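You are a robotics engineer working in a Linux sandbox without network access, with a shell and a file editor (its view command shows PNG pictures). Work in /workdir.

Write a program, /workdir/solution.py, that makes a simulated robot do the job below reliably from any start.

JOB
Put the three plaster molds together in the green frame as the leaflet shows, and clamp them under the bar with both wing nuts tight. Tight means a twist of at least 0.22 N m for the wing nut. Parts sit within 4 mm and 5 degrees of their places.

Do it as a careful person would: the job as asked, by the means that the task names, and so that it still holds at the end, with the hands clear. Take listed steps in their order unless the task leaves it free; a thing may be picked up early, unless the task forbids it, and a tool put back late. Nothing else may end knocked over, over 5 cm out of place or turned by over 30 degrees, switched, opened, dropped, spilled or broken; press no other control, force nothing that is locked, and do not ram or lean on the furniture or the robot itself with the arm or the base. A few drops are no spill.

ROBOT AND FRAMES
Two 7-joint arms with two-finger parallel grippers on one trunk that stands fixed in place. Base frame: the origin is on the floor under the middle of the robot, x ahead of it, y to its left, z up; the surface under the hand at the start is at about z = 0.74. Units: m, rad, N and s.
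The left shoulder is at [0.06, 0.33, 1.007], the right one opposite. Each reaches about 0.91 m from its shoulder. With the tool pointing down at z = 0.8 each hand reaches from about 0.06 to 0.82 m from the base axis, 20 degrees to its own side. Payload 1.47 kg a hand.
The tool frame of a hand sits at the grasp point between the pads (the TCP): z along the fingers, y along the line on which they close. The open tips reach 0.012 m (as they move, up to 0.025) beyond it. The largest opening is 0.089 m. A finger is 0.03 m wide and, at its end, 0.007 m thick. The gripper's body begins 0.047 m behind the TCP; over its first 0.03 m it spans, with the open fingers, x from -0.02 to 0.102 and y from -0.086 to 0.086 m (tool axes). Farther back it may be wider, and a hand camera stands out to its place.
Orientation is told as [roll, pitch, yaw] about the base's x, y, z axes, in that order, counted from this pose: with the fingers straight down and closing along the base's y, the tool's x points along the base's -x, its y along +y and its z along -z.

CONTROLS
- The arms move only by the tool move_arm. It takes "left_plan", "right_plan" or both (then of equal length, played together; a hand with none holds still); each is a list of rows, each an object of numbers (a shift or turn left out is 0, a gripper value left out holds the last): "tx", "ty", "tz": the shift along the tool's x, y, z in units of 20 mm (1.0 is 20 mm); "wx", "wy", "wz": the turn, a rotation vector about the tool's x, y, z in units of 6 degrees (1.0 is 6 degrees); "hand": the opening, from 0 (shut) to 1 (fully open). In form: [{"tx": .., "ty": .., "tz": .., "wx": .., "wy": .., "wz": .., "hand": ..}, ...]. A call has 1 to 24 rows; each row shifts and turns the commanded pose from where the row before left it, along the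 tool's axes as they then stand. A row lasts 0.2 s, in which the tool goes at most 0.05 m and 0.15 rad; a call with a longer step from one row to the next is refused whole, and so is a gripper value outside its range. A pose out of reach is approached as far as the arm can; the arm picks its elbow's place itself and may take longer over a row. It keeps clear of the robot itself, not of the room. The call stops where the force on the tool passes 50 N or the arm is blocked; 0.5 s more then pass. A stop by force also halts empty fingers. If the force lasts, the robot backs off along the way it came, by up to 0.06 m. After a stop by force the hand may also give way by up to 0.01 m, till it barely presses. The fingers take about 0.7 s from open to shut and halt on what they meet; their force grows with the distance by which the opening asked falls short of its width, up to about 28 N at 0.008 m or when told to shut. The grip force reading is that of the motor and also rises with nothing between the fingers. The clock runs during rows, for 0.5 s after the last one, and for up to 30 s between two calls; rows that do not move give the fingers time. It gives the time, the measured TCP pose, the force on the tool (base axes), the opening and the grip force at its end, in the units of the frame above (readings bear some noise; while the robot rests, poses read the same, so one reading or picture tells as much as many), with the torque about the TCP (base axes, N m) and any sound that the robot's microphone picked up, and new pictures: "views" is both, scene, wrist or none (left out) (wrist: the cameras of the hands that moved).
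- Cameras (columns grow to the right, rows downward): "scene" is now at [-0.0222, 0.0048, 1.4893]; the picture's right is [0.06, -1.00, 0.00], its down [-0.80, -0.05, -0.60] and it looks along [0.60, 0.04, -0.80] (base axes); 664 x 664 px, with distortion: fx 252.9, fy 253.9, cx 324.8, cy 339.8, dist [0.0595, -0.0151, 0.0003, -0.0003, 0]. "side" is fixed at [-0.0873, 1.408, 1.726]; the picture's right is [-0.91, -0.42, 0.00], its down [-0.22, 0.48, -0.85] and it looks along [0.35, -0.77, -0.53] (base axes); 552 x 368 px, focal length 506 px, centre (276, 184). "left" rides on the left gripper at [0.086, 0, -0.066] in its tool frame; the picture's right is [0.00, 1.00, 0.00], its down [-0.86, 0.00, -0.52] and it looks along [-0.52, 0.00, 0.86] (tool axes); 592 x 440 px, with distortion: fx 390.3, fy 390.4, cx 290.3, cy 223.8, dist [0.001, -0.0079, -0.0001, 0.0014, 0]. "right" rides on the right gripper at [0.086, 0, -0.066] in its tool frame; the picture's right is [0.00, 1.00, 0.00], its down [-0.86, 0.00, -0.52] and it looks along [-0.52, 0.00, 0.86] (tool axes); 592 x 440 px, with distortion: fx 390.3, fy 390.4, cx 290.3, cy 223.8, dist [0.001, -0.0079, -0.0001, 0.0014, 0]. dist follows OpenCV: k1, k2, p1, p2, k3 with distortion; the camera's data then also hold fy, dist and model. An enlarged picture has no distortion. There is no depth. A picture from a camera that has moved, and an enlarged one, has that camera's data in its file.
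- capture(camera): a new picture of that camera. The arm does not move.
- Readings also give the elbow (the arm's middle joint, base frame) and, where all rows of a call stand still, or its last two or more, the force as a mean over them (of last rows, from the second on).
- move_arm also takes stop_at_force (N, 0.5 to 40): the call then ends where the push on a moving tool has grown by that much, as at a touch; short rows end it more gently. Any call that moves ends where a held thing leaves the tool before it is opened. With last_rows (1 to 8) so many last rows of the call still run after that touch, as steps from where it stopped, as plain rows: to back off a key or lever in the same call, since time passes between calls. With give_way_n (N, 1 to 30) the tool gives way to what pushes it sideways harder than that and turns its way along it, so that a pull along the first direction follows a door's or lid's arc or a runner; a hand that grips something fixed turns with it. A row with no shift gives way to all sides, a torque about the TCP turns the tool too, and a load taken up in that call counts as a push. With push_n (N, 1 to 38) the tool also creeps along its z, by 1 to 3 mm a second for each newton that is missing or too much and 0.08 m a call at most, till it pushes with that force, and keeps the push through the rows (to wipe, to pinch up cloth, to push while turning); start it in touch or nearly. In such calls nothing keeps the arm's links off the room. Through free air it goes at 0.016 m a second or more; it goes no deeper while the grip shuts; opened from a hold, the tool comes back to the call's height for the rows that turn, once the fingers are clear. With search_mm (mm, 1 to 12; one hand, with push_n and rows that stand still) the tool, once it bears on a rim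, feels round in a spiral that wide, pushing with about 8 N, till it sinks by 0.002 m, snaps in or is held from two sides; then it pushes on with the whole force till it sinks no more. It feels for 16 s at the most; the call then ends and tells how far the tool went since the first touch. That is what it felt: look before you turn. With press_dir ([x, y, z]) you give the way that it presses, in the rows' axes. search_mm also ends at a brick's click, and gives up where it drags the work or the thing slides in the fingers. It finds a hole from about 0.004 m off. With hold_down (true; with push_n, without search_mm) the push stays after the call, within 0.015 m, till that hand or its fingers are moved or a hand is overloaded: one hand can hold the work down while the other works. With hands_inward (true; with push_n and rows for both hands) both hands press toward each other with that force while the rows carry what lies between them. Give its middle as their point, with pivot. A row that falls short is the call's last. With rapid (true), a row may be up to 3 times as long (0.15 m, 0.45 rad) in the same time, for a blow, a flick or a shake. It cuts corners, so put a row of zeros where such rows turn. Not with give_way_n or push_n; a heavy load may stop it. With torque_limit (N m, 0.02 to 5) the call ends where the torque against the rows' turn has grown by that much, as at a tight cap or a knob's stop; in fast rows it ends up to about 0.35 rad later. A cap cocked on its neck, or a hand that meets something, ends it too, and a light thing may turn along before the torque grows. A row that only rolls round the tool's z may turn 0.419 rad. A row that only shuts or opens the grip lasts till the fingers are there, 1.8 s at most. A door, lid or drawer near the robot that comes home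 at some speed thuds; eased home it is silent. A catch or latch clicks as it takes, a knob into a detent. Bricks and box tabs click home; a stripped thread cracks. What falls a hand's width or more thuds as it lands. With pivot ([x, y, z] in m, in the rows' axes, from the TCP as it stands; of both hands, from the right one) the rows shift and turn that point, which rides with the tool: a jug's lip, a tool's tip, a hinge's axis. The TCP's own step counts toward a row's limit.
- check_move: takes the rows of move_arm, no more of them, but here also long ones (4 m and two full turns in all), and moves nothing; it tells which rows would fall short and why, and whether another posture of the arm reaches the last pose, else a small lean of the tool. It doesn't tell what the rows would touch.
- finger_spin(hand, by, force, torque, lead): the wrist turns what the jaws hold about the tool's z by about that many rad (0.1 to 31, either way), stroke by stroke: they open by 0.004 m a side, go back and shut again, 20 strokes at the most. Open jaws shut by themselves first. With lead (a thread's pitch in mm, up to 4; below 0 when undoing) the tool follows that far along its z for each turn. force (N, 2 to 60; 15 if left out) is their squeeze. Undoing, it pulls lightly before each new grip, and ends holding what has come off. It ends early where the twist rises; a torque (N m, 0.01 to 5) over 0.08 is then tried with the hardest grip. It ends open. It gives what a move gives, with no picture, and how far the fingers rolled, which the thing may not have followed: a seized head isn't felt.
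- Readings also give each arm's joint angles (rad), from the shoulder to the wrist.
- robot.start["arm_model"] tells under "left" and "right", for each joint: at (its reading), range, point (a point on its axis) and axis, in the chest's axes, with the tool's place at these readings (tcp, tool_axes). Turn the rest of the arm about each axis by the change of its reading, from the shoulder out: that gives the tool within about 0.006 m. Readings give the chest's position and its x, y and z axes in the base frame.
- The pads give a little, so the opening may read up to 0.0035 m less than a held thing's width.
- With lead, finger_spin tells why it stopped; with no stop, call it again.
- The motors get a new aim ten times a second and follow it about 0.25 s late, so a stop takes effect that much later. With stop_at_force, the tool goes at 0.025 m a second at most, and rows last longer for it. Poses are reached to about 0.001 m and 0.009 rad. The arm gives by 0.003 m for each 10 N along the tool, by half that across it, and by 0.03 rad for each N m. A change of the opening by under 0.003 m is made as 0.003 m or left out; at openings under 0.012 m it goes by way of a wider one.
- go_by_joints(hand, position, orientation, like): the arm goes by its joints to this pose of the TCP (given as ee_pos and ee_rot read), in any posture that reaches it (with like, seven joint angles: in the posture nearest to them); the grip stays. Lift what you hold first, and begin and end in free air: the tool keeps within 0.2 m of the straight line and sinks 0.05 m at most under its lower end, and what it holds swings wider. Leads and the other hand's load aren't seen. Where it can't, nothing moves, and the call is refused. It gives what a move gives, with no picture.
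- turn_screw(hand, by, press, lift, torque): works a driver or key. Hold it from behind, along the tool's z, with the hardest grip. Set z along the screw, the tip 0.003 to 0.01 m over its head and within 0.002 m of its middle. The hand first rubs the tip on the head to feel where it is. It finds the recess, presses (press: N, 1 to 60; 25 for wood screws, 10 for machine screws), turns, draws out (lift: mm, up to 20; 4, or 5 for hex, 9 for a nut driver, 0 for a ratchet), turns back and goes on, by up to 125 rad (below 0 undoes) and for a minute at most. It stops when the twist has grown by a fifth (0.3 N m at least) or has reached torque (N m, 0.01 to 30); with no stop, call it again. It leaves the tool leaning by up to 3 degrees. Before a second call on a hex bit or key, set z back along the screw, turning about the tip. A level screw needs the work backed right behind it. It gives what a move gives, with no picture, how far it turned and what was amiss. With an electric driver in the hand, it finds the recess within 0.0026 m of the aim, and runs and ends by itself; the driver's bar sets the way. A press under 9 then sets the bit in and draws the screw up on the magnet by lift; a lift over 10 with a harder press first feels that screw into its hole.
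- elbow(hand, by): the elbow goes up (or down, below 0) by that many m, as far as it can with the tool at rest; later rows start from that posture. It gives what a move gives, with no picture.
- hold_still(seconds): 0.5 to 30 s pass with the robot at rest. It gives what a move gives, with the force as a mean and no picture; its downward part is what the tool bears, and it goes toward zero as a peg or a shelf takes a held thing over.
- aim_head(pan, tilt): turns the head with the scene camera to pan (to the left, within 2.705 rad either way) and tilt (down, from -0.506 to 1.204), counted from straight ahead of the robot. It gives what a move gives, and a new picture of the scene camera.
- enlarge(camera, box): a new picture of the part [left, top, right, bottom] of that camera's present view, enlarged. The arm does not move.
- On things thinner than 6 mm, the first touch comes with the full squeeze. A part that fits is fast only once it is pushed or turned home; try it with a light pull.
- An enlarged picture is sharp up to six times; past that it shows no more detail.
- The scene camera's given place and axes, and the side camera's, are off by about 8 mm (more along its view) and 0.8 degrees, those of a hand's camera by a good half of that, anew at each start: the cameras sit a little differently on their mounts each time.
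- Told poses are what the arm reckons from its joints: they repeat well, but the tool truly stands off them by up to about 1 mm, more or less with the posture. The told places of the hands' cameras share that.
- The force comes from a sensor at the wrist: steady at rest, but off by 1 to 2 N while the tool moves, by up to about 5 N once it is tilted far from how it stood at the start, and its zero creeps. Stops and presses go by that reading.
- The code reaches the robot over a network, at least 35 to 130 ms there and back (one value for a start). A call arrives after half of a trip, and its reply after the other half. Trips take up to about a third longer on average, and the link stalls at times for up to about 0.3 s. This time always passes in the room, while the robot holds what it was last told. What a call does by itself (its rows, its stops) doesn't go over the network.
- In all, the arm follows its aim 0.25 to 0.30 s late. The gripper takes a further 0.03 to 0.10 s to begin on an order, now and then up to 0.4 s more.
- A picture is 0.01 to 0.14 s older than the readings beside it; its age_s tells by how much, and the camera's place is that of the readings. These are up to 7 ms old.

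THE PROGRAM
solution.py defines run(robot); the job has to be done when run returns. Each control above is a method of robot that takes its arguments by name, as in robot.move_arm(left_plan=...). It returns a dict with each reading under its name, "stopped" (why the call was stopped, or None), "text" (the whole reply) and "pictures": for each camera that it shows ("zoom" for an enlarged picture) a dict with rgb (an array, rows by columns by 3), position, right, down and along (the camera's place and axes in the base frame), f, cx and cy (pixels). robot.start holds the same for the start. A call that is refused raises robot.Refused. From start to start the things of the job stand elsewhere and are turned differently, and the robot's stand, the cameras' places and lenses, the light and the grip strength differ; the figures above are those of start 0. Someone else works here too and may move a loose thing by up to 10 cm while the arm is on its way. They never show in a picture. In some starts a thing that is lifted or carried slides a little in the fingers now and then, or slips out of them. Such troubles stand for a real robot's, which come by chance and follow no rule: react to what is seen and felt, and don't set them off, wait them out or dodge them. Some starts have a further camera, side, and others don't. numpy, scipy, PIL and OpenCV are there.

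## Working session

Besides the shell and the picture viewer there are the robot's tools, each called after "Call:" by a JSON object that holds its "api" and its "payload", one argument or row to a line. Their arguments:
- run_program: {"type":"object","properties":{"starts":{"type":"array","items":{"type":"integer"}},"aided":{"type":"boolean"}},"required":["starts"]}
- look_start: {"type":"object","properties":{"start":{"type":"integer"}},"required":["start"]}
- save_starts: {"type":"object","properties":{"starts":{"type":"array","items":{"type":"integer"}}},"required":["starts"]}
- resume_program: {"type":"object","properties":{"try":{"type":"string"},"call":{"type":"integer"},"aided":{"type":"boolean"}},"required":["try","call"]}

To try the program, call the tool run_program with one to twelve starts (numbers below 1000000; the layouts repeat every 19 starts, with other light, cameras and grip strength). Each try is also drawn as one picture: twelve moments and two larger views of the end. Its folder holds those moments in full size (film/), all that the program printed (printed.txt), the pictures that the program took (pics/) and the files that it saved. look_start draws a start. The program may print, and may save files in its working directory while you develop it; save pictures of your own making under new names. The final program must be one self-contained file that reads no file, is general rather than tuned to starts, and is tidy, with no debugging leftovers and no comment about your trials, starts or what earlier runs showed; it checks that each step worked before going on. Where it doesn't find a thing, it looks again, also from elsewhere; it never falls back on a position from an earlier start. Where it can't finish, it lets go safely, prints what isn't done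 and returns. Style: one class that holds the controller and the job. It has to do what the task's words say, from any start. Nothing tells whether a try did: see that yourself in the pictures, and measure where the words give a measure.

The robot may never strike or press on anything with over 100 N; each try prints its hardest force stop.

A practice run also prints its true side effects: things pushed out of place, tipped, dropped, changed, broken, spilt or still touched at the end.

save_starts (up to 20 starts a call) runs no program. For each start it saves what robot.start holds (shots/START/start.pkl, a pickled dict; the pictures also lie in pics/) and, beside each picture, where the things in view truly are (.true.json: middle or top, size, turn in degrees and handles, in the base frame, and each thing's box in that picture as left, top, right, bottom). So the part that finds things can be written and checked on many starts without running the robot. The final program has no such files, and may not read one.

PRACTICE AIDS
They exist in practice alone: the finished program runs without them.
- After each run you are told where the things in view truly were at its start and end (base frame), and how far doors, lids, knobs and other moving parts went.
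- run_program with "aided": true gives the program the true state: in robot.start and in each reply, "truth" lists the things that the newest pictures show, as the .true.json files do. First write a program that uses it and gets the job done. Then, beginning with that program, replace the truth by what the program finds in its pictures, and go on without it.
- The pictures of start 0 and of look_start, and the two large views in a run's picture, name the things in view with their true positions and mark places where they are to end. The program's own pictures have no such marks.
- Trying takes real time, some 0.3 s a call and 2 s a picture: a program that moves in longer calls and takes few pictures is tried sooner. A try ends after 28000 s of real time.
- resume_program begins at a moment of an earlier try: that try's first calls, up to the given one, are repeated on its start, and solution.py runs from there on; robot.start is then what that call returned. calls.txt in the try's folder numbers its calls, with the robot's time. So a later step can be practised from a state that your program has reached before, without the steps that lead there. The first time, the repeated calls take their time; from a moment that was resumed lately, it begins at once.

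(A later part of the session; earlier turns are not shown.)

```bash
cd /workdir; sed -n 1000,1560p solution.py
```

```text
    if room[0] < -0.5:
        return [start] + glide(start, goal, step)
    marks = way(8)
    longest = (np.array([apart(a, b) for a, b in zip(marks, marks[1:])]) / (step, 7.8)).max()
    return way(int(8 * longest) + 1)


def elbow_sag(chain, joints):
    """How much higher the elbow could be with the tool at rest."""
    tools, points, _ = forward(chain, joints[None])
    return forward(chain, follow(chain, joints[None], tools, 12)[0])[1][0, 3, 2] - points[0, 3, 2]


def rows_of(start, poses):
    """The rows of move_arm that lead from start through the poses."""
    scale = np.repeat([0.02, np.radians(6)], 3)
    steps = [to_twist(inverse(a) @ b) / scale for a, b in zip([start] + poses[:-1], poses)]
    return [dict(zip(("tx", "ty", "tz", "wx", "wy", "wz"), map(float, step))) for step in steps]


# ---------------------------------------------------------------- room to move

ORIGIN, CELLS = np.array([0.0, -0.8, TABLE]), (1100, 1600)
GAP = 3 * MM


def skin(low, high, step):
    """Points on the faces of the frustum between two rects."""
    counts = (np.ptp(np.r_[low, high], axis=0) / step).astype(int) + 2
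    grid = np.stack(np.meshgrid(*[np.linspace(0, 1, n) for n in counts]), -1).reshape(-1, 3)
    grid = grid[(grid % 1 == 0).any(1)]
    first, last = (loop[0] + grid * (loop[2] - loop[0]) for loop in (low, high))
    return first + grid[:, 2:] * (last - first)


@lru_cache(maxsize=None)
def hand_skin(width, gap=GAP):
    """Points on a hand, in the tool's frame, whose fingers move between a width and a gap beyond it."""
    inner, outer, tip = width / 2 / MM, (width / 2 + gap) / MM, finger_tip(width) / MM
    pad = ((12.5, 7, 0), (15, 7, 3), (15, 7, 40))
    link = ((9, 7, 7), (9, 12.5, 10), (10, 12.5, 47), (10, 31, 64), (10, 41, 84), (10, 41, 100))
    patches = []
    for side in (-1, 1):
        for profile, step in ((pad, 4.5), (link, 8)):
            cuts = [rect(-x, x, side * inner, side * (outer + y), tip - back) for x, y, back in profile]
            patches += [skin(a, b, step) for a, b in zip(cuts, cuts[1:])]
    for low, high, step in ((rect(-25, 25, -53, 53, -47), rect(-35, 35, -53, 53, -150), 11),
                            (rect(30, 110, -27, 27, -46), rect(30, 114, -27, 27, -102), 11),
                            (rect(-59, -30, -19, 19, -88), rect(-59, -30, -19, 19, -132), 11),
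                            (plate(90, 90, -150), plate(100, 100, -300), 22)):
        patches.append(skin(low, high, step))
    return (np.vstack(patches) * MM).astype(np.float32)


def relief(scene):
    """The heights of the things' tops (mm over the table) on a grid of 1 mm."""
    top = np.zeros(CELLS, np.uint8)
    for item in scene:
        for solid in item.body.solids:
            corners = (moved(item.pose, solid) - ORIGIN) / MM
            low = corners.min(0)[:2].astype(int).clip(0, CELLS)
            high = (corners.max(0)[:2].astype(int) + 2).clip(0, CELLS)
            patch = top[low[0]:high[0], low[1]:high[1]]
            x, y = np.ogrid[low[0]:high[0], low[1]:high[1]]
            roof = np.full(patch.shape, min(corners[:, 2].max(), 254))
            for a, b, c, d in np.unique(ConvexHull(corners).equations.round(4), axis=0):
                if c > -0.2:
                    roof = np.minimum(roof, (0.5 * np.hypot(a, b) - a * x - b * y - d) / max(c, 1e-3))
            outline = cv2.convexHull(np.rint(corners[:, 1::-1] - low[::-1]).astype(np.int32))
            if patch.size:
                inside = cv2.fillConvexPoly(np.zeros_like(patch), outline, 1)
                np.maximum(patch, inside * np.rint(roof.clip(0)).astype(np.uint8), out=patch)
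    return top


def make_site(scene, misses=()):
    """The relief of a scene, bare and widened by several margins, and the tool poses that failed in it."""
    top = relief(scene)
    tight, easy = (cv2.dilate(top, cv2.getStructuringElement(cv2.MORPH_ELLIPSE, (n, n))) for n in (5, 13))
    wide, far = (cv2.dilate(top, np.ones((n, n), np.uint8)) for n in (37, 111))
    return Record(top=top, tight=tight, easy=easy, wide=wide, far=far, misses=misses)


def depth_in(top, points):
    """How far the deepest of each set of points (axes before points) lies under a relief."""
    x, y = (((points[..., k, :] - ORIGIN[k]) / MM + 0.5).astype(np.int32).clip(0, CELLS[k] - 1) for k in (0, 1))
    return (top[x, y] * np.float32(MM) - points[..., 2, :]).max(-1) + TABLE


def lies_by_a_step(site, item):
    """Whether the ground under a thing, or right beside it, is uneven."""
    under = moved(item.pose, 1.15 * item.body.points) * (1, 1, 0)
    return np.ptp(depth_in(site.top, under[..., None])) > 2 * MM


def carried(poses, points):
    poses = np.asarray(poses, np.float32)
    return poses[..., :3, :3] @ points.T.astype(np.float32) + poses[..., :3, 3:]


def backed_off(tools, distance):
    """Tool poses moved as nearly upwards as they can be along their pads."""
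    across, out = tools[..., :3, 1], tools.copy()
    out[..., :3, 3] += distance * unit(UP - across * across[..., 2:])
    return out


def arched(top, margin, poses, points):
    """The poses, raised to a smooth arch that keeps the points a margin over a relief."""
    z = poses[:, 2, 3] + (depth_in(top, carried(poses, points)) + margin).clip(0)
    z = np.maximum(z, np.minimum(np.maximum(np.r_[z[1:], 0], np.r_[0, z[:-1]]), z + 0.03))
    for _ in range(len(z) ** 2):
        z[1:-1] = np.maximum(z[1:-1], (z[:-2] + z[2:]) / 2)
    return np.array([shift(z=height - place[2, 3]) @ place for height, place in zip(z, poses)])


def passage(top, margin, chain, joints, start, goal, points):
    """The poses that lead the hand's points from start to goal, a margin over a relief."""
    level = np.array(route(chain, joints, start, goal, min(0.03, 5 * margin)))
    for _ in range(3):
        level[:, :2, 3] = within_reach(chain, arched(top, margin, level, points))[:, :2, 3]
    arch = arched(top, margin, level, points)
    marks = [start, arch[0], *arch, arch[-1], goal]
    return [step for a, b in zip(marks, marks[1:]) for step in glide(a, b, swing=0.145)]


# ---------------------------------------------------------------- grasps

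def grasp_pose(axis, side, angle, anchor, across, past, width):
    """The tool's pose in a thing's frame. It closes along an axis, comes at an angle about it, and has
    its tips so far (mm) across and past an anchor."""
    closing = side * np.eye(3)[axis]
    ahead = Rotation.from_rotvec(np.radians(angle) * np.eye(3)[axis]).apply(-np.eye(3)[1 if axis == 2 else 2])
    tips = pose(np.c_[np.cross(closing, ahead), closing, ahead], np.multiply(anchor, MM))
    return tips @ shift(across * MM, 0, past * MM - finger_tip(width))


def block_grasps(size, axes):
    """Grasps of a block (mm) along the axes, given with their costs; small or lopsided holds cost more."""
    grasps, half = [], np.array(size) / 2
    pad = np.stack(np.meshgrid(np.arange(-14, 15, 2), 0, np.arange(-39, 0, 2)), -1).reshape(-1, 3)
    for (axis, extra), side, angle, across, past in product(axes.items(), (1, -1), range(0, 360, 15),
                                                             (0, 10, -10, 20, -20), (4, 0, -5, -11, -18)):
        width = size[axis] * MM
        tool = grasp_pose(axis, side, angle, (0, 0, 0), across, past, width)
        touch = moved(tool, pad * MM + finger_tip(width) * UP) / MM
        touch = touch[(np.abs(touch) < half).all(1)]
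        if len(touch) > 45 and half @ np.abs(tool[:3, 2]) + past < 44:
            weak = 2.5 * max(0, 1 - len(touch) / 110) + (np.linalg.norm(touch.mean(0)) / 25) ** 2
            grasps.append(Record(tool=tool, width=width, cost=extra + weak, final=True, rough=False))
    return grasps


def nut_grasps():
    """A nut is screwed on by the faces of its wings, and turned over by their tips."""
    grasps = [Record(tool=grasp_pose(1, side, 0, (0, 0, 0), 0, -2.5, 0.0033), width=0.0033, cost=0.0, final=True,
                     rough=False) for side in (1, -1)]
    bites = [*product((0, 5, -5, 9, -9), (5, 8)), (9, 3.5), (-9, 3.5)]
    for side, angle, (across, past) in product((1, -1), range(0, 360, 5), bites):
        grasps.append(Record(tool=grasp_pose(0, side, angle, (0, 0, 2.4), across, past, 0.046), width=0.046,
                             cost=(across / 12) ** 2 + (8 - past) / 5, final=False, rough=False))
    return grasps


def hung_straight(seat, grasp):
    """A nut's seat in the fingers, with its base where it is but turned as the grasp would have it."""
    base = KINDS["nut"].body.low * UP
    return shift(*moved(seat, base) - moved(inverse(grasp), base)) @ inverse(grasp)


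def bearing(item):
    """The pose that a thing's grasps go by: a nut that has rolled on to one wing is taken as if level."""
    roll = (np.degrees(np.arctan2(*item.pose[2, :2])) + 90) % 180 - 90
    rolled = item.kind == "nut" and abs(item.pose[2, 2]) < 0.5 and abs(roll) < 16
    return item.pose @ turn("z", -roll) if rolled else item.pose


def bite(points, slack=0.0):
    """Where the pads meet a thing, whose points are given from the middle of the finger tips; None if they miss."""
    points = points[(np.abs(points[:, 0]) < 0.012 + slack) & (points[:, 2] < slack - MM)]
    return points[[points[:, 1].argmin(), points[:, 1].argmax()]] if len(points) > 20 else None


def plumb_pinches(site, nut):
    """Plumb pinches of a nut, as deep as there is room for, as (tool pose, width, cost). They cost more
    where the pads don't meet it face to face, meet a slope with their edges, or hold only its top."""
    facets = [solid[facet] for solid in nut.body.solids for facet in ConvexHull(solid).simplices]
    points = moved(nut.pose, along_lines(facets, MM)[0])
    for yaw, across in product(range(0, 360, 15), np.arange(-16, 17, 4) * MM):
        tips = shift(*nut.pose[:2, 3], lowest(nut.body, nut.pose) + MM) @ turn("z", yaw) @ TOOL_DOWN @ shift(across)
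        for _ in range(3):
            ends = bite(moved(inverse(tips), points))
            if ends is None:
                break
            width = round(ends[1, 1] - ends[0, 1], 3)
            tool = tips @ shift(0, ends[:, 1].mean(), -finger_tip(width))
            depth = depth_in(site.tight, carried(tool, hand_skin(width)))
            if depth > -0.9 * MM:
                tips = shift(z=depth + MM) @ tips
                continue
            skew = np.linalg.norm((ends[1] - ends[0])[::2]) / max(width, MM)
            slope = np.abs(bite(moved(inverse(tips), points), 0.004) - ends)[:, 1].max() / 0.004
            shallow = max(0.0, (tips[2, 3] - nut.pose[2, 3]) / 0.002 + 1)
            if width > 0.008 and skew < 0.8 and slope < 1.6:
                yield tool, width, 4 + 10 * skew + 3 * slope + 2 * shallow
            break


def pinches(site, nut):
    """Grasps for a nut that lies askew, as at the board's edge: shallow ones by its wings' tips, and plumb ones."""
    grasps = [(nut.pose @ grasp_pose(0, side, angle, (0, 0, 2.4), across, 2, 0.046), 0.046, 3.5 + (across / 12) ** 2)
              for side, angle, across in product((1, -1), range(0, 360, 10), (0, 6, -6, 10, -10))]
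    return [Record(tool=inverse(bearing(nut)) @ tool, width=width, cost=cost, final=False, rough=True)
            for tool, width, cost in grasps + list(plumb_pinches(site, nut))]


GRASPS = {"foot": block_grasps((52, 84, 22), {0: 0, 1: 5, 2: 1}),
          "collar": block_grasps((52, 84, 24), {0: 0, 1: 5, 2: 1}),
          "half": block_grasps((52, 43, 66), {0: 0, 1: 1.5, 2: 3}),
          "bar": block_grasps((60, 44, 18), {1: 0, 2: 1}),
          "nut": nut_grasps()}


# ---------------------------------------------------------------- planning

EASY = 7.0


def lean_of(tools):
    return np.degrees(np.arccos(-tools[..., 2, 2].clip(-1, 1)))


def lean_cost(tools):
    return np.where((lean_of(tools) < 68) & (np.abs(tools[..., 2, 1]) < 0.6), lean_of(tools) / 30, np.inf)


def crowding(site, tools, width):
    """The cost of the hand's coming near to things at the tool poses; infinite where it would touch."""
    points = carried(tools, hand_skin(width))
    depth = depth_in(site.tight, points)
    near = np.maximum(depth_in(site.easy, points), depth)
    askew = (depth < 0) & (np.abs(tools[:, 2, 1]) > 0.05)
    for distance in (0.02, 0.045):
        later = depth_in(site.tight, carried(backed_off(tools[askew], distance), hand_skin(width)))
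        depth[askew] = np.maximum(depth[askew], later)
    return np.where(depth < -0.7 * MM, 1.5 * np.clip(near / (5 * MM) + 0.7, 0, 1), np.inf)


def straining(site, chain, tools):
    """The cost of an arm's reaching the tool poses and rising from them; infinite where it can't."""
    both = np.r_[tools, shift(z=0.07) @ tools @ shift(z=-0.02)]
    joints, room = postures(chain, both)
    _, points, jacobians = forward(chain, joints)
    forearm = points[:, 4, :, None] + jacobians[:, 3:, 4, None] * np.array([0.0, 0.08, 0.16])
    tool_out, wrist_out = np.sign(chain.points[0, 1]) * np.array([both[:, 1, 3], points[:, 4, 1]])
    own_side = np.minimum(tool_out, wrist_out) > -0.22
    off_trunk = points[:, 4, 0] > np.interp(wrist_out, (-0.1, 0.05, 0.2, 0.3), (0.23, 0.16, 0.14, 0.1))
    room = np.where(own_side & off_trunk & (depth_in(site.far, forearm) < -0.07), room, -1).reshape(2, -1).min(0)
    return np.where(room > 0, 2 * (1 - room / 0.4).clip(0), np.inf)


def effort(site, chains, tools, holds):
    """The costs of the holds (grasps by a hand) at their tool poses."""
    cost = lean_cost(tools)
    for missed in site.misses:
        gaps = np.linalg.norm(tools[:, :3] - missed[:3], axis=1)
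        cost += 1.5 * (gaps < (0.3, 0.3, 0.3, 0.03)).all(1)
    for width in {hold.width for hold in holds}:
        some = np.isfinite(cost) & (np.array([hold.width for hold in holds]) == width)
        cost[some] += crowding(site, tools[some], width)
    for hand, chain in chains.items():
        some = np.isfinite(cost) & np.array([hold.hand == hand for hold in holds], bool)
        if some.any():
            cost[some] += straining(site, chain, tools[some])
    return cost


def holds_at(site, chains, place, holds):
    """The holds that work on a thing at a place, with the effort added to their costs, best first."""
    costs = effort(site, chains, place @ np.array([hold.tool for hold in holds]), holds) if holds else []
    found = [Record(**dict(vars(hold), cost=hold.cost + cost, origin=hold))
             for hold, cost in zip(holds, costs) if cost < np.inf]
    return sorted(found, key=lambda hold: hold.cost)


def by_either_hand(grasps):
    return [Record(hand=hand, **vars(grasp)) for grasp in grasps for hand in SIDE]


def best_move(site, chains, holds, targets, extras, limit=np.inf):
    """The cheapest hold and target, with a cost under the limit; None if there is none."""
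    if not holds:
        return None
    tools = (np.array(targets)[:, None] @ np.array([hold.tool for hold in holds])).reshape(-1, 4, 4)
    known = np.add.outer(extras, [hold.cost for hold in holds]).ravel()
    least, best = known + lean_cost(tools), None
    for some in np.array_split(np.argsort(least), len(least) // 120 + 1)[:50]:
        if least[some[0]] >= limit:
            break
        costs = known[some] + effort(site, chains, tools[some], [holds[k % len(holds)] for k in some])
        if costs.min() < limit:
            limit, (target, hold) = costs.min(), divmod(some[costs.argmin()], len(holds))
            best = Record(cost=limit, hold=holds[hold], target=targets[target], final=False)
    return best


def free_spots(site, item):
    """Places on the bare board with room for a thing, and their costs: roomy and near ones cost less."""
    bare = cv2.distanceTransform((site.top == round((BOARD - TABLE) / MM)).astype(np.uint8), cv2.DIST_L2, 3)
    x, y = np.mgrid[0:CELLS[0]:5, 0:CELLS[1]:5].reshape(2, -1)
    room = bare[x, y] * MM - min(np.linalg.norm(item.body.high[:2]), 0.045)
    places, spots = np.c_[x, y][room > 0] * MM + ORIGIN[:2], []
    cost = 2 * (1 - room[room > 0] / 0.04).clip(0) + np.linalg.norm(places - item.pose[:2, 3], axis=1)
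    while len(spots) < 30 and cost.size and cost.min() < np.inf:
        spots.append((places[cost.argmin()], cost.min()))
        cost[np.linalg.norm(places - spots[-1][0], axis=1) < 0.06] = np.inf
    return spots


def few_of(holds, count, degrees):
    """The best holds that differ in hand, or by so much in direction."""
    kept = []
    for hold in sorted(holds, key=lambda hold: hold.cost):
        if all(hold.hand != other.hand or apart(hold.tool, other.tool)[1] > degrees for other in kept):
            kept.append(hold)
        if len(kept) == count:
            break
    return kept


BARE = make_site([])


def on_bare_table(item, rest, holds):
    return holds_at(BARE, {}, set_on(item.body, rest, 0.5, 0.0, TABLE), holds)


def lay_down(site, chains, spots, item, holds, rest, slants, onward, limit):
    """The best move to a spot where a thing, let go at one of the slants, comes to a rest from which
    one of the onward holds (None: no matter) can take it. Its by() plans it anew for another hold."""
    places = np.array([set_on(item.body, turn("z", yaw) @ rest, *spot, BOARD)
                       for spot, _ in spots for yaw in range(0, 360, 20)]).reshape(-1, 4, 4)
    costs = np.repeat([cost for _, cost in spots], 18)
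    costs[depth_in(site.easy, carried(places, item.body.points)) > MM] = np.inf
    if onward is not None:
        some = costs < limit
        costs[some] += np.min([hold.cost + effort(site, chains, places[some] @ hold.tool, [hold] * some.sum())
                               for hold in onward], axis=0)
    best, some = None, costs < limit
    for slant in slants if some.any() else ():
        usable = [hold.origin for hold in few_of(on_bare_table(item, rest @ turn("x", slant), holds), 20, 3)]
        targets = [set_on(item.body, pose(place[:3, :3]) @ turn("x", slant), *place[:2, 3], BOARD)
                   for place in places[some]]
        move = best_move(site, chains, usable, targets, costs[some] + (slant / 22) ** 2, limit)
        if move:
            best, limit = move, move.cost
            best.rest = set_on(item.body, pose(move.target[:3, :3]) @ turn("x", -slant), *move.target[:2, 3], BOARD)
            best.by = lambda hold: lay_down(site, chains, spots, item, [hold], rest, slants, onward, np.inf)
    return best


def ways_to_lie(kind):
    """The rests that a kind is laid down on, from upright to upside down, each with its slants."""
    if kind == "nut":
        return [[(np.eye(4), (0, 18, -18, 24, -24, 29, -29, 34, -34))], [(turn("x", a), (0,)) for a in (97.5, -97.5)]]
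    rests = ([(0, 0)], [(90, 0), (-90, 0), (0, 90), (0, -90)], [(180, 0)])
    return [[(turn("xy", rest), (0,)) for rest in tier] for tier in rests]


def move_to_goal(site, chains, item, holds, goals):
    """The best move by one of the holds straight to one of the goals that nothing lies on."""
    ways = np.array([2 * apart(item.pose, goal)[0] for goal in goals])
    ways[depth_in(site.top, carried(goals, 0.7 * item.body.corners)) > 0.005] = np.inf
    best = best_move(site, chains, [hold for hold in holds if hold.final], goals, ways)
    if best:
        best.final = True
    return best


def move_on(site, chains, spots, item, holds, goals):
    """The best move by one of the holds: to a goal, or else to a spot from where the thing can get there."""
    best = move_to_goal(site, chains, item, holds, goals)
    if not holds or (best and best.cost < EASY):
        return best
    final = by_either_hand(grasp for grasp in GRASPS[item.kind] if grasp.final)
    onward = [hold for goal in goals for hold in holds_at(site, chains, goal, final)]
    for tier in ways_to_lie(item.kind):
        for rest, slants in tier:
            usable = few_of(on_bare_table(item, rest, onward), 6, 12)
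            if usable:
                best = lay_down(site, chains, spots, item, holds, rest, slants, usable,
                                best.cost - 1 if best else np.inf) or best
        if best:
            break
        onward = [Record(**dict(vars(hold), cost=hold.cost + (slant / 22) ** 2))
                  for rest, slants in tier for slant in slants
                  for hold in on_bare_table(item, rest @ turn("x", slant), by_either_hand(GRASPS[item.kind]))]
    return best


def move_aside(site, chains, spots, item, holds):
    """The best move that takes a thing to one of the spots, lying much as it does."""
    upwards = item.pose[2, :3]
    rests = [rest for tier in ways_to_lie(item.kind) for rest, _ in tier if rest[2, :3] @ upwards > 0.8]
    moves = [lay_down(site, chains, spots, item, holds, rest, (0,), None, np.inf)
             for rest in rests + [pose(item.pose[:3, :3])] * (item.kind == "nut")]
    return min(filter(None, moves), key=lambda move: move.cost, default=None)


# ---------------------------------------------------------------- the job

FULL_OPENING, PITCH = 0.0888, 1.25 * MM
HOME = 1.8 * MM  # a part that stops higher than this over its place rests on a rim
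CAMERA = shift(0.086, 0, -0.066) @ turn("y", -31.1) @ turn("z", 90)
SURVEY = ((-0.03, 0.0, 0.45, 45, 55), (-0.03, 0.33, 0.42, 90, 80), (0.03, 0.33, 0.42, 180, 90),
          (-0.06, 0.08, 0.44, 180, 88), (-0.05, 0.05, 0.38, 270, 60), (-0.12, 0.30, 0.42, 270, 78))
RETRIES = np.array([(0, 0), (0, 0), (1.5, 0), (-1.5, 0), (0, 1.2), (0, -1.2), (3, 0), (-3, 0)]) * MM
INSPECTION = ((0, 0, 0.32, 70, 62), (0, 0, 0.33, 180, 88), (0, 0, 0.32, 280, 65))
CLOSE_UP = ((0, 0, 0.16, 60, 59), (0, 0, 0.16, 180, 59), (0, 0, 0.16, 300, 59))


class MoldAssembly:
    """Finds the parts, sets them in the frame in the leaflet's order, and tightens the nuts."""

    def __init__(self, robot):
        self.robot, self.reply = robot, robot.start
        chest = pose(np.array(self.reply["chest axes"]).T, self.reply["chest position"])
        self.chains = {hand: arm_chain(self.reply["arm_model"][hand], chest) for hand in SIDE}
        self.aims = {hand: self.tool(hand) for hand in SIDE}
        self.mounts = {hand: np.eye(4) for hand in SIDE}
        self.scene, self.clutter, self.frame, self.board = [], [], None, None
        self.busy, self.load, self.misses, self.seen = None, None, [], 0

    # ------------------------------------------------------------ moving

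    def tool(self, hand):
        rotation = Rotation.from_euler("xyz", self.reply[hand + "_ee_rot"]).as_matrix()
        return pose(rotation, self.reply[hand + "_ee_pos"]) @ TOOL_DOWN

    def opening(self, hand):
        return self.reply[hand + "_gripper_width"]

    def joints(self, hand):
        return np.array(self.reply[hand + "_joint angles"])

    def site(self, *left_out):
        return make_site(but(self.scene, *left_out) + self.clutter, self.misses)

    def send(self, hand, rows, **options):
        """Plays rows; gives whether nothing stopped them."""
        self.reply = self.robot.move_arm(**{hand + "_plan": rows}, **options)
        if self.reply["stopped"]:
            self.aims[hand] = self.tool(hand)
        return not self.reply["stopped"]

    def drive(self, hand, poses, **options):
        """Moves through the poses; gives whether the hand came to the last one."""
        for leg in (poses[first:first + 23] for first in range(0, len(poses), 23)):
            if not self.send(hand, rows_of(self.aims[hand], leg) + [{}], **options):
                return False
            distance, angle = apart(self.tool(hand), leg[-1])
            if distance > 0.005 or angle > 2:
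                self.aims[hand] = self.tool(hand)
                return False
            self.aims[hand] = leg[-1]
        share = 0.5 if distance < 0.003 and angle < 1 else 1.0
        self.aims[hand] = nudged(poses[-1], share * offset_of(self.tool(hand), poses[-1]))
        return True

    def poise(self, hand, goal):
        """Takes a short step, and corrects it until the hand stands exactly over the goal."""
        for _ in range(3):
            if not self.feel(hand, goal, slow=0.0) or np.hypot(*(self.tool(hand) - goal)[:2, 3]) < 0.6 * MM:
                break

    def feel(self, hand, goal, force=6.0, slow=0.008):
        """Moves straight to the goal, gently over the last stretch; gives whether it met nothing."""
        way = goal[:3, 3] - self.aims[hand][:3, 3]
        near = shift(*-unit(way) * min(slow, np.linalg.norm(way))) @ goal
        poses = glide(self.aims[hand], near) + (glide(near, goal, step=0.0015) if slow else [])
        return self.drive(hand, poses, stop_at_force=force)

    def grip(self, hand, width):
        self.send(hand, [{"hand": float(np.clip(width / FULL_OPENING, 0, 1))}])

    def envelope(self, hand):
        """Points, in the tool's frame, on the hand and on what it holds."""
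        points = hand_skin(round(self.opening(hand), 3))
        if self.load is None:
            return points
        return np.r_[points, moved(self.load.seat, self.load.item.body.points)]

    def raise_elbow(self, hand):
        """Keeps the elbow up, clear of the walls and in the posture that moves are planned for."""
        sag = elbow_sag(self.chains[hand], self.joints(hand))
        if sag > 0.006:
            self.reply = self.robot.elbow(hand=hand, by=float(sag + 0.02))

    def travel(self, hand, goal, close=False):
        """Goes to a pose over whatever lies between: well over it, or close and feeling its way."""
        if self.busy not in (None, hand):
            self.park()
        self.busy, site = hand, self.site(*[self.load.item] if self.load else [])
        top, margin = (site.tight, 0.002) if close else (np.maximum(site.wide, 65), 0.02)
        for _ in range(3):
            poses = passage(top, margin, self.chains[hand], self.joints(hand), self.aims[hand], goal,
                            self.envelope(hand))
            arrived = self.drive(hand, poses, **{"stop_at_force": 8} if close else {})
            if self.reply["stopped"]:
                break
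            if not close:
                self.raise_elbow(hand)
            if arrived:
                return True
        return False

    def above(self, hand, tool, margin):
        """The tool pose, kept in reach and raised till the hand and its load are a margin clear of everything."""
        site = self.site(*[self.load.item] if self.load else [])
        for _ in range(3):
            tool = within_reach(self.chains[hand], tool)
            tool = shift(z=max(0.0, depth_in(site.easy, carried(tool, self.envelope(hand))) + margin)) @ tool
        return tool

    def withdraw(self, hand, distance):
        """Leaves a grasp the way the fingers came."""
        start = self.aims[hand]
        near = backed_off(start, min(0.012, distance / 2))
        return self.drive(hand, glide(start, near, step=0.005) + glide(near, backed_off(start, distance), step=0.02))

    def park(self):
        if self.busy:
            self.travel(self.busy, shift(0.27, 0.45 * SIDE[self.busy], 1.12) @ turn("z", 180) @ TOOL_DOWN)
            self.busy = None

    # ------------------------------------------------------------ looking

    def view(self, hand):
        picture = self.robot.capture(camera=hand)["pictures"][hand]
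        view = make_view(picture, hand, self.tool(hand), self.opening(hand))
        view.pose = view.told @ self.mounts[hand]
        if self.load:
            self.load.item.pose = self.tool(hand) @ self.load.seat
        return view

    def tour(self, hand, centre, stations):
        """Views of the table around a centre, each from as near to its station as the arm can get."""
        views, chain = [], self.chains[hand]
        self.grip(hand, FULL_OPENING)
        for x, y, distance, yaw, slope in stations:
            eye = (shift(centre[0] + x, centre[1] + SIDE[hand] * y, BOARD) @ turn("z", SIDE[hand] * yaw + 90)
                   @ turn("x", 90 + slope) @ shift(z=-distance))
            tool = self.above(hand, eye @ inverse(CAMERA), 0.03)
            inward = unit((chain.points[0] + (0.4, 0, 0) - tool[:3, 3]) * (1, 1, 0))
            tools = np.array([shift(*step * inward) @ tool for step in np.arange(0, 0.16, 0.03)])
            reachable = postures(chain, tools)[1] > 0
            if reachable.any() and self.travel(hand, tools[reachable.argmax()]):
                views.append(self.view(hand))
        return views

    def overview(self):
```

```bash
cd /workdir; sed -n 1560,2120p solution.py
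```

```text
    def overview(self):
        """A view from the head that shows the frame, and where that lies."""
        for pan, tilt in ((0, 0.93), (0.4, 0.8), (-0.4, 0.8), (0, 0.6)):
            self.reply = self.robot.aim_head(pan=pan, tilt=tilt)
            view = make_view(self.reply["pictures"]["scene"])
            cells = patch_of([view], "green", [])
            if cells is not None:
                return view, cells.mean(0)
        raise RuntimeError("the frame is nowhere to be seen")

    def survey(self):
        """Looks the whole table over with both hands."""
        self.park()
        overview, centre = self.overview()
        views = [view for hand in SIDE for view in self.tour(hand, centre, SURVEY)]
        if self.scene:
            self.revise(views, on_table(self.board))
            return
        self.scene, self.clutter = find_setting(views, overview, self.mounts), find_rag(views)
        if not self.scene:
            raise RuntimeError("the hands' cameras don't show the frame")
        self.frame, self.board = self.scene[:2]
        find_parts(views, self.scene, on_table(self.board))
        loose = [(item, RESTING) for item in self.scene if item.kind in ("foot", "half", "collar")]
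        adjust(views, loose + [(self.frame, FLAT)], self.scene, (5, 4, 3), 0.5, self.mounts)
        self.frame.pose = shift(*self.frame.pose[:2, 3], BOARD) @ turn("z", heading(self.frame.pose))
        for item in self.parts():
            settle(views, item, self.scene)
        self.take_stock()

    def revise(self, views, allowed):
        """Follows what the views still show, forgets what they don't, and adds what is lacking."""
        known, share = self.frame.pose, follow_frame(views, self.frame, self.scene)
        found = find_by_colour(views, "frame", []) if share < 0.55 else None
        if found:
            set_pose(self.frame, found.pose)
            adjust(views, [(self.frame, SLIDING)], self.scene, (16, 12, 9))
            if follow_frame(views, self.frame, self.scene) < share + 0.05:
                set_pose(self.frame, known)
        for item in [item for item in self.parts() if not self.is_fast(item)]:
            fit = refit(views, item, self.scene)
            if fit.rating.length > 5 * item.body.radius:
                item.pose = fit.pose
                settle(views, item, self.scene)
                if fit.rating.edges < (0.42 if fit.rating.colour > 0.3 and item.kind != "nut" else 0.55):
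                    self.forget(item)
        if lacking(self.scene, ["bar"]):
            bar = find_by_colour(views, "bar", self.scene)
            bar = bar and refined(views, "bar", bar.pose, self.scene)
            self.scene += [bar] if bar and bar.rating.edges > 0.45 else []
        for _, kind, places in self.open_slots():
            for slot in places:
                if lacking(self.scene, [kind]):
                    fit = refined(views, kind, self.frame.pose @ slot, self.scene, RESTING)
                    self.scene += [fit] if is_convincing(fit, 0.65) and is_vacant(fit, self.scene) else []
        find_parts(views, self.scene, allowed)
        self.take_stock()

    def look_for(self, spot):
        """Looks around a spot where something is amiss, and farther if a part is still lacking."""
        hand = "left" if spot[1] > 0 else "right"
        near = np.linalg.norm(MAP[..., :2] - spot[:2], axis=2) < 0.2
        self.revise(self.tour(hand, spot, INSPECTION), on_table(self.board) & near)
        if len(self.scene) < self.seen:
            self.survey()
        self.seen = len(self.scene)

    def study_nuts(self):
        """Looks from several sides at the loose nuts that may be leaning on something."""
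        for nut in but(self.parts(), *self.frame.riders):
            if nut.kind == "nut" and nut.pose is not nut.studied and lies_by_a_step(self.site(nut), nut):
                views = self.tour("left" if nut.pose[1, 3] > 0 else "right", nut.pose[:3, 3], CLOSE_UP)
                views = [view for view in views if in_sight(view, nut.pose[None, :3, 3], but(self.scene, nut))[0]]
                fit = fit_askew(views, nut, self.scene) if len(views) > 1 else None
                if fit and fit.rating.edges > 0.5:
                    nut.pose = nut.studied = fit.pose

    def glance(self, hand, item):
        """Fits a part, and what is near it, to a new picture; gives whether that shows them as expected."""
        view = self.view(hand)
        by_frame = (np.abs(moved(inverse(self.frame.pose), item.pose[:3, 3])[:2]) < (0.27, 0.16)).all()
        frame_seen = not by_frame or follow_frame([view], self.frame, self.scene, 0.12 if self.load else 0.5) > 0.35
        screwed = item.kind == "nut" and item.slot is not None
        if screwed or item.pose is item.studied:
            fit = follow_level(view, item, self.scene)
        elif self.load:
            fit = follow_held(view, item, self.scene, self.tool(hand), self.load.width, self.load.play)
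        else:
            fit = follow_resting(view, item, self.scene)
        seen = (frame_seen or screwed) and fit.rating.edges > (0.5 if item.kind == "nut" else 0.4)
        if seen:
            item.pose = fit.pose
        for other in but(self.parts(), item):
            if seen and apart(other.pose, item.pose)[0] < 0.1 and not self.is_fast(other):
                seen = follow_neighbour(view, other, self.scene) or other.slot is None
        return seen

    def review(self, hand, item):
        """Steps back from a part and sees how it lies."""
        if not (self.travel(hand, self.above(hand, self.aims[hand] @ shift(z=-0.03), 0.01))
                and self.glance(hand, item)):
            self.look_for(item.pose[:3, 3])
        self.take_stock()

    # ------------------------------------------------------------ keeping stock

    def parts(self):
        return [item for item in self.scene if item.kind in GRASPS]

    def forget(self, item):
        self.scene = but(self.scene, item)
        self.frame.riders = but(self.frame.riders, item)

    def sits_in(self, item, slot):
        """Whether a part is where a slot would have it, level and down; a nut is noted when it is screwed on."""
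        if item.kind == "nut":
            return item.slot is slot
        offset = inverse(self.frame.pose @ slot) @ item.pose
        down = abs(offset[2, 3]) < 1.5 * MM and offset[2, 2] > np.cos(np.radians(2))
        return down and alike(item.kind, offset, np.eye(4), 0.004, 4)

    def take_stock(self):
        """Notes which parts sit in their slots, and so ride with the frame; gives whether that has changed."""
        before = self.frame.riders
        for item in self.parts():
            item.slot = next((slot for kind, places in STEPS.values() for slot in places
                              if kind == item.kind and self.sits_in(item, slot)), None)
        self.frame.riders = [item for item in self.parts() if item.slot is not None]
        return bool(but(before, *self.frame.riders) or but(self.frame.riders, *before))

    def is_fast(self, item):
        """Whether a part can't have left its slot: it is screwed on, or has another one on it."""
        return item.slot is not None and (item.kind == "nut" or any(
            other.slot[2, 3] > item.slot[2, 3] and abs(other.slot[0, 3] - item.slot[0, 3]) < max(
                item.body.high[0], other.body.high[0]) for other in self.frame.riders))

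    def open_slots(self):
        """The leaflet's steps that aren't done, each with its kind and its empty slots."""
        steps = [(name, kind, but(places, *[item.slot for item in self.frame.riders]))
                 for name, (kind, places) in STEPS.items()]
        return [step for step in steps if step[2]]

    def goal_in(self, kind, slot):
        """Where a part belongs: in a mold, that goes by how the mold's other parts sit in the pocket."""
        offsets = [offset_of(item.pose, self.frame.pose @ item.slot @ spin) for item in self.frame.riders
                   for spin in KINDS[item.kind].spins if kind in ("half", "collar") and item.slot[0, 3] == slot[0, 3]
                   and apart(item.pose, self.frame.pose @ item.slot @ spin)[1] < 90]
        return nudged(self.frame.pose @ slot, np.mean(offsets or [np.zeros(6)], axis=0) * (1, 1, 0, 0, 0, 1))

    # ------------------------------------------------------------ choosing

    def prospects(self, item, rough=False):
        """The site around a part, and the holds that can take it there: also rough ones, if they will do."""
        site = self.site(item)
        grasps = GRASPS[item.kind] + (pinches(site, item) if rough and item.kind == "nut" else [])
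        return site, holds_at(site, self.chains, bearing(item), by_either_hand(grasps))

    def choose(self, kind, places):
        """The best next move towards filling one of the slots; None if there is none."""
        spins = [turn("z", a) for a in range(0, 360, 90)] if kind == "nut" else KINDS[kind].spins
        goals = [self.goal_in(kind, slot) @ spin for slot in places for spin in spins]
        loose = but(self.parts(), *self.frame.riders)
        options = [(item, *self.prospects(item)) for item in loose if item.kind == kind]
        for thorough in (False, True):
            moves = []
            for item, site, holds in options:
                move = (move_on(site, self.chains, free_spots(site, item), item, holds, goals) if thorough
                        else move_to_goal(site, self.chains, item, holds, goals))
                if move:
                    move.item, move.slot = item, None
                    if move.final:
                        move.slot = min(places, key=lambda slot: apart(self.frame.pose @ slot, move.target)[0])
                        move.spin = inverse(self.goal_in(kind, move.slot)) @ move.target
                    moves.append(move)
            best = min(moves, key=lambda move: move.cost, default=None)
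            if best and (thorough or best.cost < EASY):
                return best
        return self.make_way([item for item, _, _ in options], goals, loose) if options else None

    def make_way(self, wanted, goals, loose):
        """A move that takes aside the loose part nearest to the wanted ones or to their goals, or else
        a wanted one itself."""
        spots = [item.pose for item in wanted] + goals

        def nearness(other):
            return min(apart(other.pose, spot)[0] or 0.08 for spot in spots)

        for item in sorted(loose, key=nearness):
            if nearness(item) > 0.13:
                break
            site, holds = self.prospects(item, rough=True)
            away = [(spot, cost) for spot, cost in free_spots(site, item)
                    if all(np.linalg.norm(spot - other[:2, 3]) > 0.1 for other in spots)]
            move = move_aside(site, self.chains, away, item, holds)
            if move:
                move.item, move.slot = item, None
                return move
        return None

    # ------------------------------------------------------------ handling

    def is_holding(self, hand, width, slack=0.006):
        return abs(self.opening(hand) - width) < slack and self.opening(hand) > 0.0015

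    def approach(self, item, hold):
        """Brings the open fingers near a part and takes a close look; gives whether it is there."""
        self.grip(hold.hand, hold.width + 0.014)
        return (self.travel(hold.hand, self.above(hold.hand, bearing(item) @ hold.tool @ shift(z=-0.085), 0.01))
                and self.glance(hold.hand, item))

    def take(self, item, hold):
        """Closes the fingers on a part, from the floor up if it lies low; gives whether they hold it."""
        hand, site, tool = hold.hand, self.site(item), bearing(item) @ hold.tool
        depths = {gap: depth_in(site.tight, carried(tool, hand_skin(hold.width, gap))) for gap in (0.007, 0.005, GAP)}
        if depths[GAP] > 0.002:
            return False
        gap = next(gap for gap, depth in depths.items() if depth < depths[GAP] + MM or depth < -0.003)
        if gap < 0.007:
            self.grip(hand, hold.width + 2 * gap)
        if not self.travel(hand, backed_off(tool, 0.04), close=True):
            return False
        if depths[GAP] > -0.005 and not hold.final:
            self.feel(hand, backed_off(tool, depths[GAP] - 0.003), 3.0, 0.014)
            growth = (finger_tip(hold.width) - finger_tip(hold.width + 2 * gap)) * -tool[2, 2]
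            self.drive(hand, [backed_off(self.aims[hand], growth + MM * hold.rough)])
        else:
            self.feel(hand, tool)
        if apart(self.tool(hand), tool)[0] < 0.007 and self.tool(hand)[2, 3] < tool[2, 3] + 0.004:
            self.grip(hand, 0.0)
            error = (inverse(tool) @ self.tool(hand))[:3, 3]
            if self.is_holding(hand, hold.width, 0.03 if hold.rough else 0.004):
                seat = inverse(tool) @ item.pose if hold.rough else inverse(hold.tool)
                self.load = Record(item=item, hand=hand, seat=shift(-error[0], 0, -error[2]) @ seat,
                                   width=round(self.opening(hand), 3), play=0.5 if hold.final else 6.0)
                return True
            self.grip(hand, hold.width + 2 * gap)
        self.withdraw(hand, 0.06)
        return False

    def let_go(self):
        """Opens the fingers as far as there is room, and withdraws."""
        hand, item = self.load.hand, self.load.item
        width = round(self.opening(hand), 3)
        roomy = depth_in(self.site(item).easy, carried(self.tool(hand), hand_skin(width))) < 0
        item.pose, self.load = self.tool(hand) @ self.load.seat, None
        self.grip(hand, width + (0.016 if roomy else 0.008))
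        self.withdraw(hand, 0.05)

    def check_load(self):
        """Sees how the part sits in the fingers; gives whether it is still there."""
        load = self.load
        if not self.is_holding(load.hand, load.width) or not self.glance(load.hand, load.item):
            return False
        load.seat = inverse(self.tool(load.hand)) @ load.item.pose
        return True

    def present_hold(self):
        return Record(hand=self.load.hand, tool=inverse(self.load.seat), width=self.load.width, cost=0.0)

    def set_down(self, move):
        """Lowers the load on to the board and lets it go; gives whether it came to that. If the part
        doesn't sit in the fingers as planned, the move is planned anew."""
        load, hand = self.load, self.load.hand
        for fresh in (False, True):
            tool = move.target @ move.hold.tool
            if not (self.travel(hand, self.above(hand, shift(z=0.025) @ tool, 0.012))
                    and self.is_holding(hand, load.width)):
                return False
            self.check_load()
            as_planned = alike(load.item.kind, load.seat, inverse(move.hold.tool), 0.005, 7)
            better = not (as_planned or fresh) and move.by(self.present_hold())
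            if not better:
                break
            move = better
        self.feel(hand, shift(z=BOARD - 0.006 - lowest(load.item.body, tool @ load.seat)) @ tool, 3.0, 0.018)
        self.let_go()
        load.item.pose = move.rest if as_planned else load.item.pose
        return True

    def put_aside(self):
        """Sets the load down on a free spot; gives whether it came to that."""
        load, site = self.load, self.site(self.load.item)
        if not self.is_holding(load.hand, load.width):
            return False
        load.item.pose = self.tool(load.hand) @ load.seat
        move = move_aside(site, self.chains, free_spots(site, load.item), load.item, [self.present_hold()])
        return move is not None and self.set_down(move)

    def tool_for(self, move, aside=0.0, up=0.0):
        """The tool pose that has the load in its slot, or so far aside and up from there."""
        return self.goal_in(move.item.kind, move.slot) @ shift(0, aside, up) @ move.spin @ inverse(self.load.seat)

    def line_up(self, move, aside, lead):
        """Brings the load over its slot, by what the camera sees of both; gives whether it is there."""
        hand, load, below = self.load.hand, self.load, but(self.frame.riders, self.load.item)
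        for _ in range(4):
            if not (self.check_load() and all(self.sits_in(item, item.slot) for item in below)):
                return False
            if load.item.kind == "nut":
                if not alike("nut", load.seat, inverse(move.hold.tool), 0.008, 7):
                    return False
                load.seat = hung_straight(load.seat, move.hold.tool)
            level = self.tool_for(move, aside, lead)
            if depth_in(self.site(load.item).top, carried(self.tool_for(move), hand_skin(load.width))) > MM:
                return False
            gaps = np.abs(offset_of(self.tool(hand), level))
            if (gaps < (0.005, 0.005, 0.012, 0.03, 0.03, 0.03)).all():
                return True
            raised = shift(z=max(0.0, self.aims[hand][2, 3] - level[2, 3])) @ level
            self.drive(hand, glide(self.aims[hand], raised) + glide(raised, level), stop_at_force=6.0)
        return False

    def lower(self, hand, seated, lead, forces):
        """Lowers the load from over a pose until it rests; gives how far over that pose it does."""
        self.poise(hand, shift(z=lead - 0.003) @ seated)
        for force in forces:
            self.feel(hand, shift(z=-0.005) @ seated, force, 0.013)
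            if self.tool(hand)[2, 3] - seated[2, 3] < HOME:
                break
        return self.tool(hand)[2, 3] - seated[2, 3]

    def insert(self, move):
        """Seats the load in its slot, and leaves the fingers on it; gives whether it went home. A mold's
        first half goes in clear of the recess's rim and then slides to it; the second comes from outside."""
        hand, kind = self.load.hand, move.item.kind
        if kind == "nut":
            joints = postures(self.chains[hand], (move.target @ inverse(self.load.seat))[None])[0][0]
            move.spin = move.spin @ turn("z", np.degrees(self.chains[hand].sense * joints[6]) + 90)
        paired = any(item.kind == "half" and item.slot[0, 3] == move.slot[0, 3] for item in self.frame.riders)
        aside, entry = (0.0, 0.0) if kind != "half" else (0.004, 0.4 * MM) if paired else (-1.5 * MM, -1.5 * MM)
        lead = 0.036 if kind == "bar" else 0.012
        if not self.travel(hand, self.above(hand, self.tool_for(move, aside, lead), 0.01)):
            return False
        for x, y in RETRIES:
            if not self.line_up(move, aside, lead):
                return False
            across, zero = unit(self.aims[hand][:3, 1] * (1, 1, 0)), self.reply[hand + "_contact_force"][2]
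            seated = shift(*x * np.cross(across, UP) + y * across) @ self.tool_for(move, entry)
            height = self.lower(hand, seated, lead, (4.0,) if kind == "nut" else (6.0, 10.0))
            if kind == "nut" and not -1.5 * MM < height < 2.2 * MM:
                self.load.seat = shift(z=height - 0.5 * MM) @ self.load.seat
            elif self.start_thread(hand, zero) if kind == "nut" else height < HOME:
                if entry < 0:
                    raised = shift(z=0.5 * MM) @ self.aims[hand]
                    way = (self.tool_for(move, 0.3 * MM) - self.tool_for(move, entry))[:3, 3]
                    self.drive(hand, [raised] + glide(raised, shift(*way) @ raised, step=MM), stop_at_force=4.0)
                return True
            clear = 0.06 if kind == "bar" else max(lead, height + 0.005)
            self.drive(hand, glide(self.aims[hand], shift(z=clear) @ seated, step=0.005))
        return False

    def deliver(self, move):
        """Takes the load to its slot or to its spot on the board, and leaves it; gives whether it got there."""
        hand, item = self.load.hand, move.item
        if not self.drive(hand, glide(self.aims[hand], shift(z=0.015) @ self.aims[hand], step=0.005)):
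            return False
        if not move.final:
            return self.set_down(move)
        if not self.insert(move):
            return False
        if item.kind == "nut":
            item.slot, item.hold, item.level = move.slot, move.hold, BOARD + move.slot[2, 3] - PITCH / 2
            self.run_down(hand, move.hold)
        self.misses = []
        self.let_go()
        return True

    def carry_out(self, move):
        """Makes a move and sees how the part then lies; where something is amiss, it looks around."""
        hand, item, known = move.hold.hand, move.item, move.item.pose
        if not self.approach(item, move.hold):
            print("A %s isn't seen where it was; looking for it." % item.kind)
            self.misses.append(bearing(item) @ move.hold.tool)
            self.look_for(item.pose[:3, 3])
        elif self.take_stock() or not alike(item.kind, known, item.pose, 0.012, 12):
            print("Things lie otherwise than was thought; planning anew.")
        elif not self.take(item, move.hold):
            print("A %s wasn't gripped; trying anew." % item.kind)
            self.misses.append(bearing(item) @ move.hold.tool)
            self.review(hand, item)
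        elif self.deliver(move):
            self.review(hand, item)
        else:
            self.misses.append(move.target @ move.hold.tool)
            if self.put_aside():
                print("A %s didn't go to its place, and was put aside." % item.kind)
                self.review(hand, item)
                self.look_for(move.target[:3, 3])
            else:
                spot = self.tool(hand)[:3, 3]
                self.get_rid_of_load()
                self.forget(item)
                self.look_for(spot)

    def get_rid_of_load(self):
        """Lowers what may still be in the fingers until it rests, and lets it go."""
        hand, kind = self.load.hand, self.load.item.kind
        if self.is_holding(hand, self.load.width):
            print("A %s is left where the hand stands." % kind)
            self.feel(hand, shift(z=TABLE - self.aims[hand][2, 3]) @ self.aims[hand], 4.0)
            self.let_go()
        else:
            print("A %s slipped out of the fingers." % kind)
            self.load = None
            self.withdraw(hand, 0.06)

    # ------------------------------------------------------------ screwing

    def roll(self, hand, degrees, pace, pitch=0.0, axis=np.eye(4), **options):
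        """Turns the tool about its own axis or one beside it, so many degrees a row; gives whether
        nothing stopped it."""
        start = self.aims[hand]
        poses = [start @ axis @ turn("z", a) @ shift(z=pitch * a / 360) @ inverse(axis)
                 for a in np.linspace(0, degrees, int(abs(degrees) / pace) + 2)[1:]]
        self.aims[hand] = poses[-1]
        return self.send(hand, rows_of(start, poses), **options)

    def stroke_left(self, hand):
        """How far (degrees) the wrist can still turn a nut clockwise."""
        return 150 - np.degrees(self.chains[hand].sense * self.joints(hand)[6])

    def wind(self, hand, degrees, pace, **options):
        """Turns a nut along its thread and keeps count of its level; gives whether nothing stopped it."""
        before = self.stroke_left(hand)
        free = self.roll(hand, degrees, pace, PITCH, **options)
        self.load.item.level -= PITCH * (before - self.stroke_left(hand)) / 360
        return free

    def start_thread(self, hand, zero):
        """Turns a nut on to its stud under a light push; gives whether it then bears a pull."""
        axis = shift(*self.load.seat[:2, 3])
        self.roll(hand, 180, 8, axis=axis, push_n=4)
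        start = self.tool(hand)
        for _ in range(8):
            self.send(hand, [{"tz": -0.06}, {}, {}])
            pull = zero - self.reply[hand + "_contact_force"][2]
            if pull > 3.5 or self.tool(hand)[2, 3] - start[2, 3] > 0.003:
                break
        self.aims[hand] = shift(z=0.3 * MM * pull) @ self.tool(hand)
        if pull > 3.5:
            self.drive(hand, [start])
        else:
            self.roll(hand, -180, 8, axis=axis)
        return pull > 3.5

    def regrip(self, hand, degrees=-180):
        """Lets go of a nut's wings and takes them again half a turn off."""
        height = self.load.item.level + self.load.item.hold.tool[2, 3]
        self.grip(hand, 0.058)
        self.roll(hand, degrees, 23)
        self.aims[hand] = self.tool(hand)
        self.drive(hand, [shift(z=height - self.aims[hand][2, 3]) @ self.aims[hand]])
        self.grip(hand, 0.0)
        if not self.is_holding(hand, self.load.width):
            raise RuntimeError("the fingers lost a wing nut on its stud")

    def screw(self, hand, degrees, limit):
        """Screws the nut in the fingers on, stroke by stroke; gives whether the twist stayed under the limit."""
        while degrees > 0:
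            if self.stroke_left(hand) < min(degrees, 90):
                self.regrip(hand)
            stroke = min(degrees, self.stroke_left(hand))
            if not self.wind(hand, stroke, 16, torque_limit=limit):
                return False
            degrees -= stroke
        return True

    def run_down(self, hand, hold):
        """Takes a started nut by its middle, and screws it down to a little over the bar."""
        centred, self.load.seat = self.aims[hand] @ self.load.seat @ hold.tool, inverse(hold.tool)
        self.grip(hand, 0.058)
        self.drive(hand, [centred])
        self.regrip(hand)
        self.screw(hand, 1440, 0.15)

    def twist(self, hand, zero, torque):
        """Turns a nut that is down, step by step, until it resists with the torque."""
        turned, felt = 0.0, [0.0] * 3
        while np.mean(felt[-3:]) < torque:
            step = np.clip((torque - felt[-1]) / 0.025, 2, min(15, 2 + turned / 2))
            if not self.screw(hand, step, 0.6):
                break
            turned += step
            felt.append(self.reply[hand + "_ft_torque"][2] - zero)
            if turned > 900:
                raise RuntimeError("a wing nut doesn't get tight")

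    def take_screwed(self, nut):
        """Takes a nut on its stud by the wings; gives the hand, and what its torque reads with no load."""
        hand, nut.pose = nut.hold.hand, shift(z=nut.level - nut.pose[2, 3]) @ nut.pose
        holds = [Record(**dict(vars(nut.hold), tool=spin @ nut.hold.tool)) for spin in KINDS["nut"].spins]
        for _ in range(4):
            angles = postures(self.chains[hand], np.array([nut.pose @ hold.tool for hold in holds]))[0][:, 6]
            hold = holds[np.abs(self.chains[hand].sense * angles + 0.6).argmin()]
            if self.approach(nut, hold):
                zero = np.mean([self.robot.hold_still(seconds=0.5)[hand + "_ft_torque"][2] for _ in range(5)])
                if self.take(nut, hold):
                    return hand, zero
            self.look_for(nut.pose[:3, 3])
        raise RuntimeError("a wing nut can't be taken on its stud")

    def tighten(self):
        """Finds where each nut meets the bar, then draws them down in turns, so that the bar stays level."""
        first, second = sorted((item for item in self.parts() if item.kind == "nut"),
                               key=lambda nut: nut.hold.hand != self.busy)
        for nut, slack in ((first, 150), (second, 45)):
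            hand, _ = self.take_screwed(nut)
            if self.screw(hand, 3000, 0.12):
                raise RuntimeError("a wing nut doesn't come down on the bar")
            if self.stroke_left(hand) + slack > 315:
                self.regrip(hand, 180)
            self.wind(hand, -slack, 20)
            self.let_go()
        for nut, torque in ((first, 0.15), (second, 0.24), (first, 0.33), (second, 0.33)):
            self.twist(*self.take_screwed(nut), torque)
            self.let_go()
        if max(first.level, second.level) > BOARD + 0.146:
            raise RuntimeError("a wing nut has jammed over the bar")

    # ------------------------------------------------------------ the whole

    def assemble(self):
        fresh = True
        for _ in range(90):
            steps = self.open_slots()
            if not steps:
                return
            _, kind, places = steps[0]
            if kind == "nut":
                self.study_nuts()
            move = self.choose(kind, places)
            if move:
                self.carry_out(move)
            elif fresh:
                raise RuntimeError("no way was found to go on with the " + steps[0][0])
            else:
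                self.survey()
            fresh = move is None
        raise RuntimeError("too many tries")

    def run(self):
        try:
            for hand in SIDE:
                self.drive(hand, glide(self.aims[hand], shift(z=1.12 - self.aims[hand][2, 3]) @ self.aims[hand]))
                self.busy = hand
                self.park()
            self.survey()
            self.seen = len(self.scene)
            self.assemble()
            self.tighten()
            print("The molds are together and clamped.")
        except Exception as trouble:
            steps = [name for name, _, _ in self.open_slots()] if self.frame else list(STEPS)
            print("Stopped, as %s. Not done: %s." % (trouble, ", ".join(steps + ["tightening"])))
            if self.load:
                self.get_rid_of_load()
        self.park()


def run(robot):
    MoldAssembly(robot).run()
```

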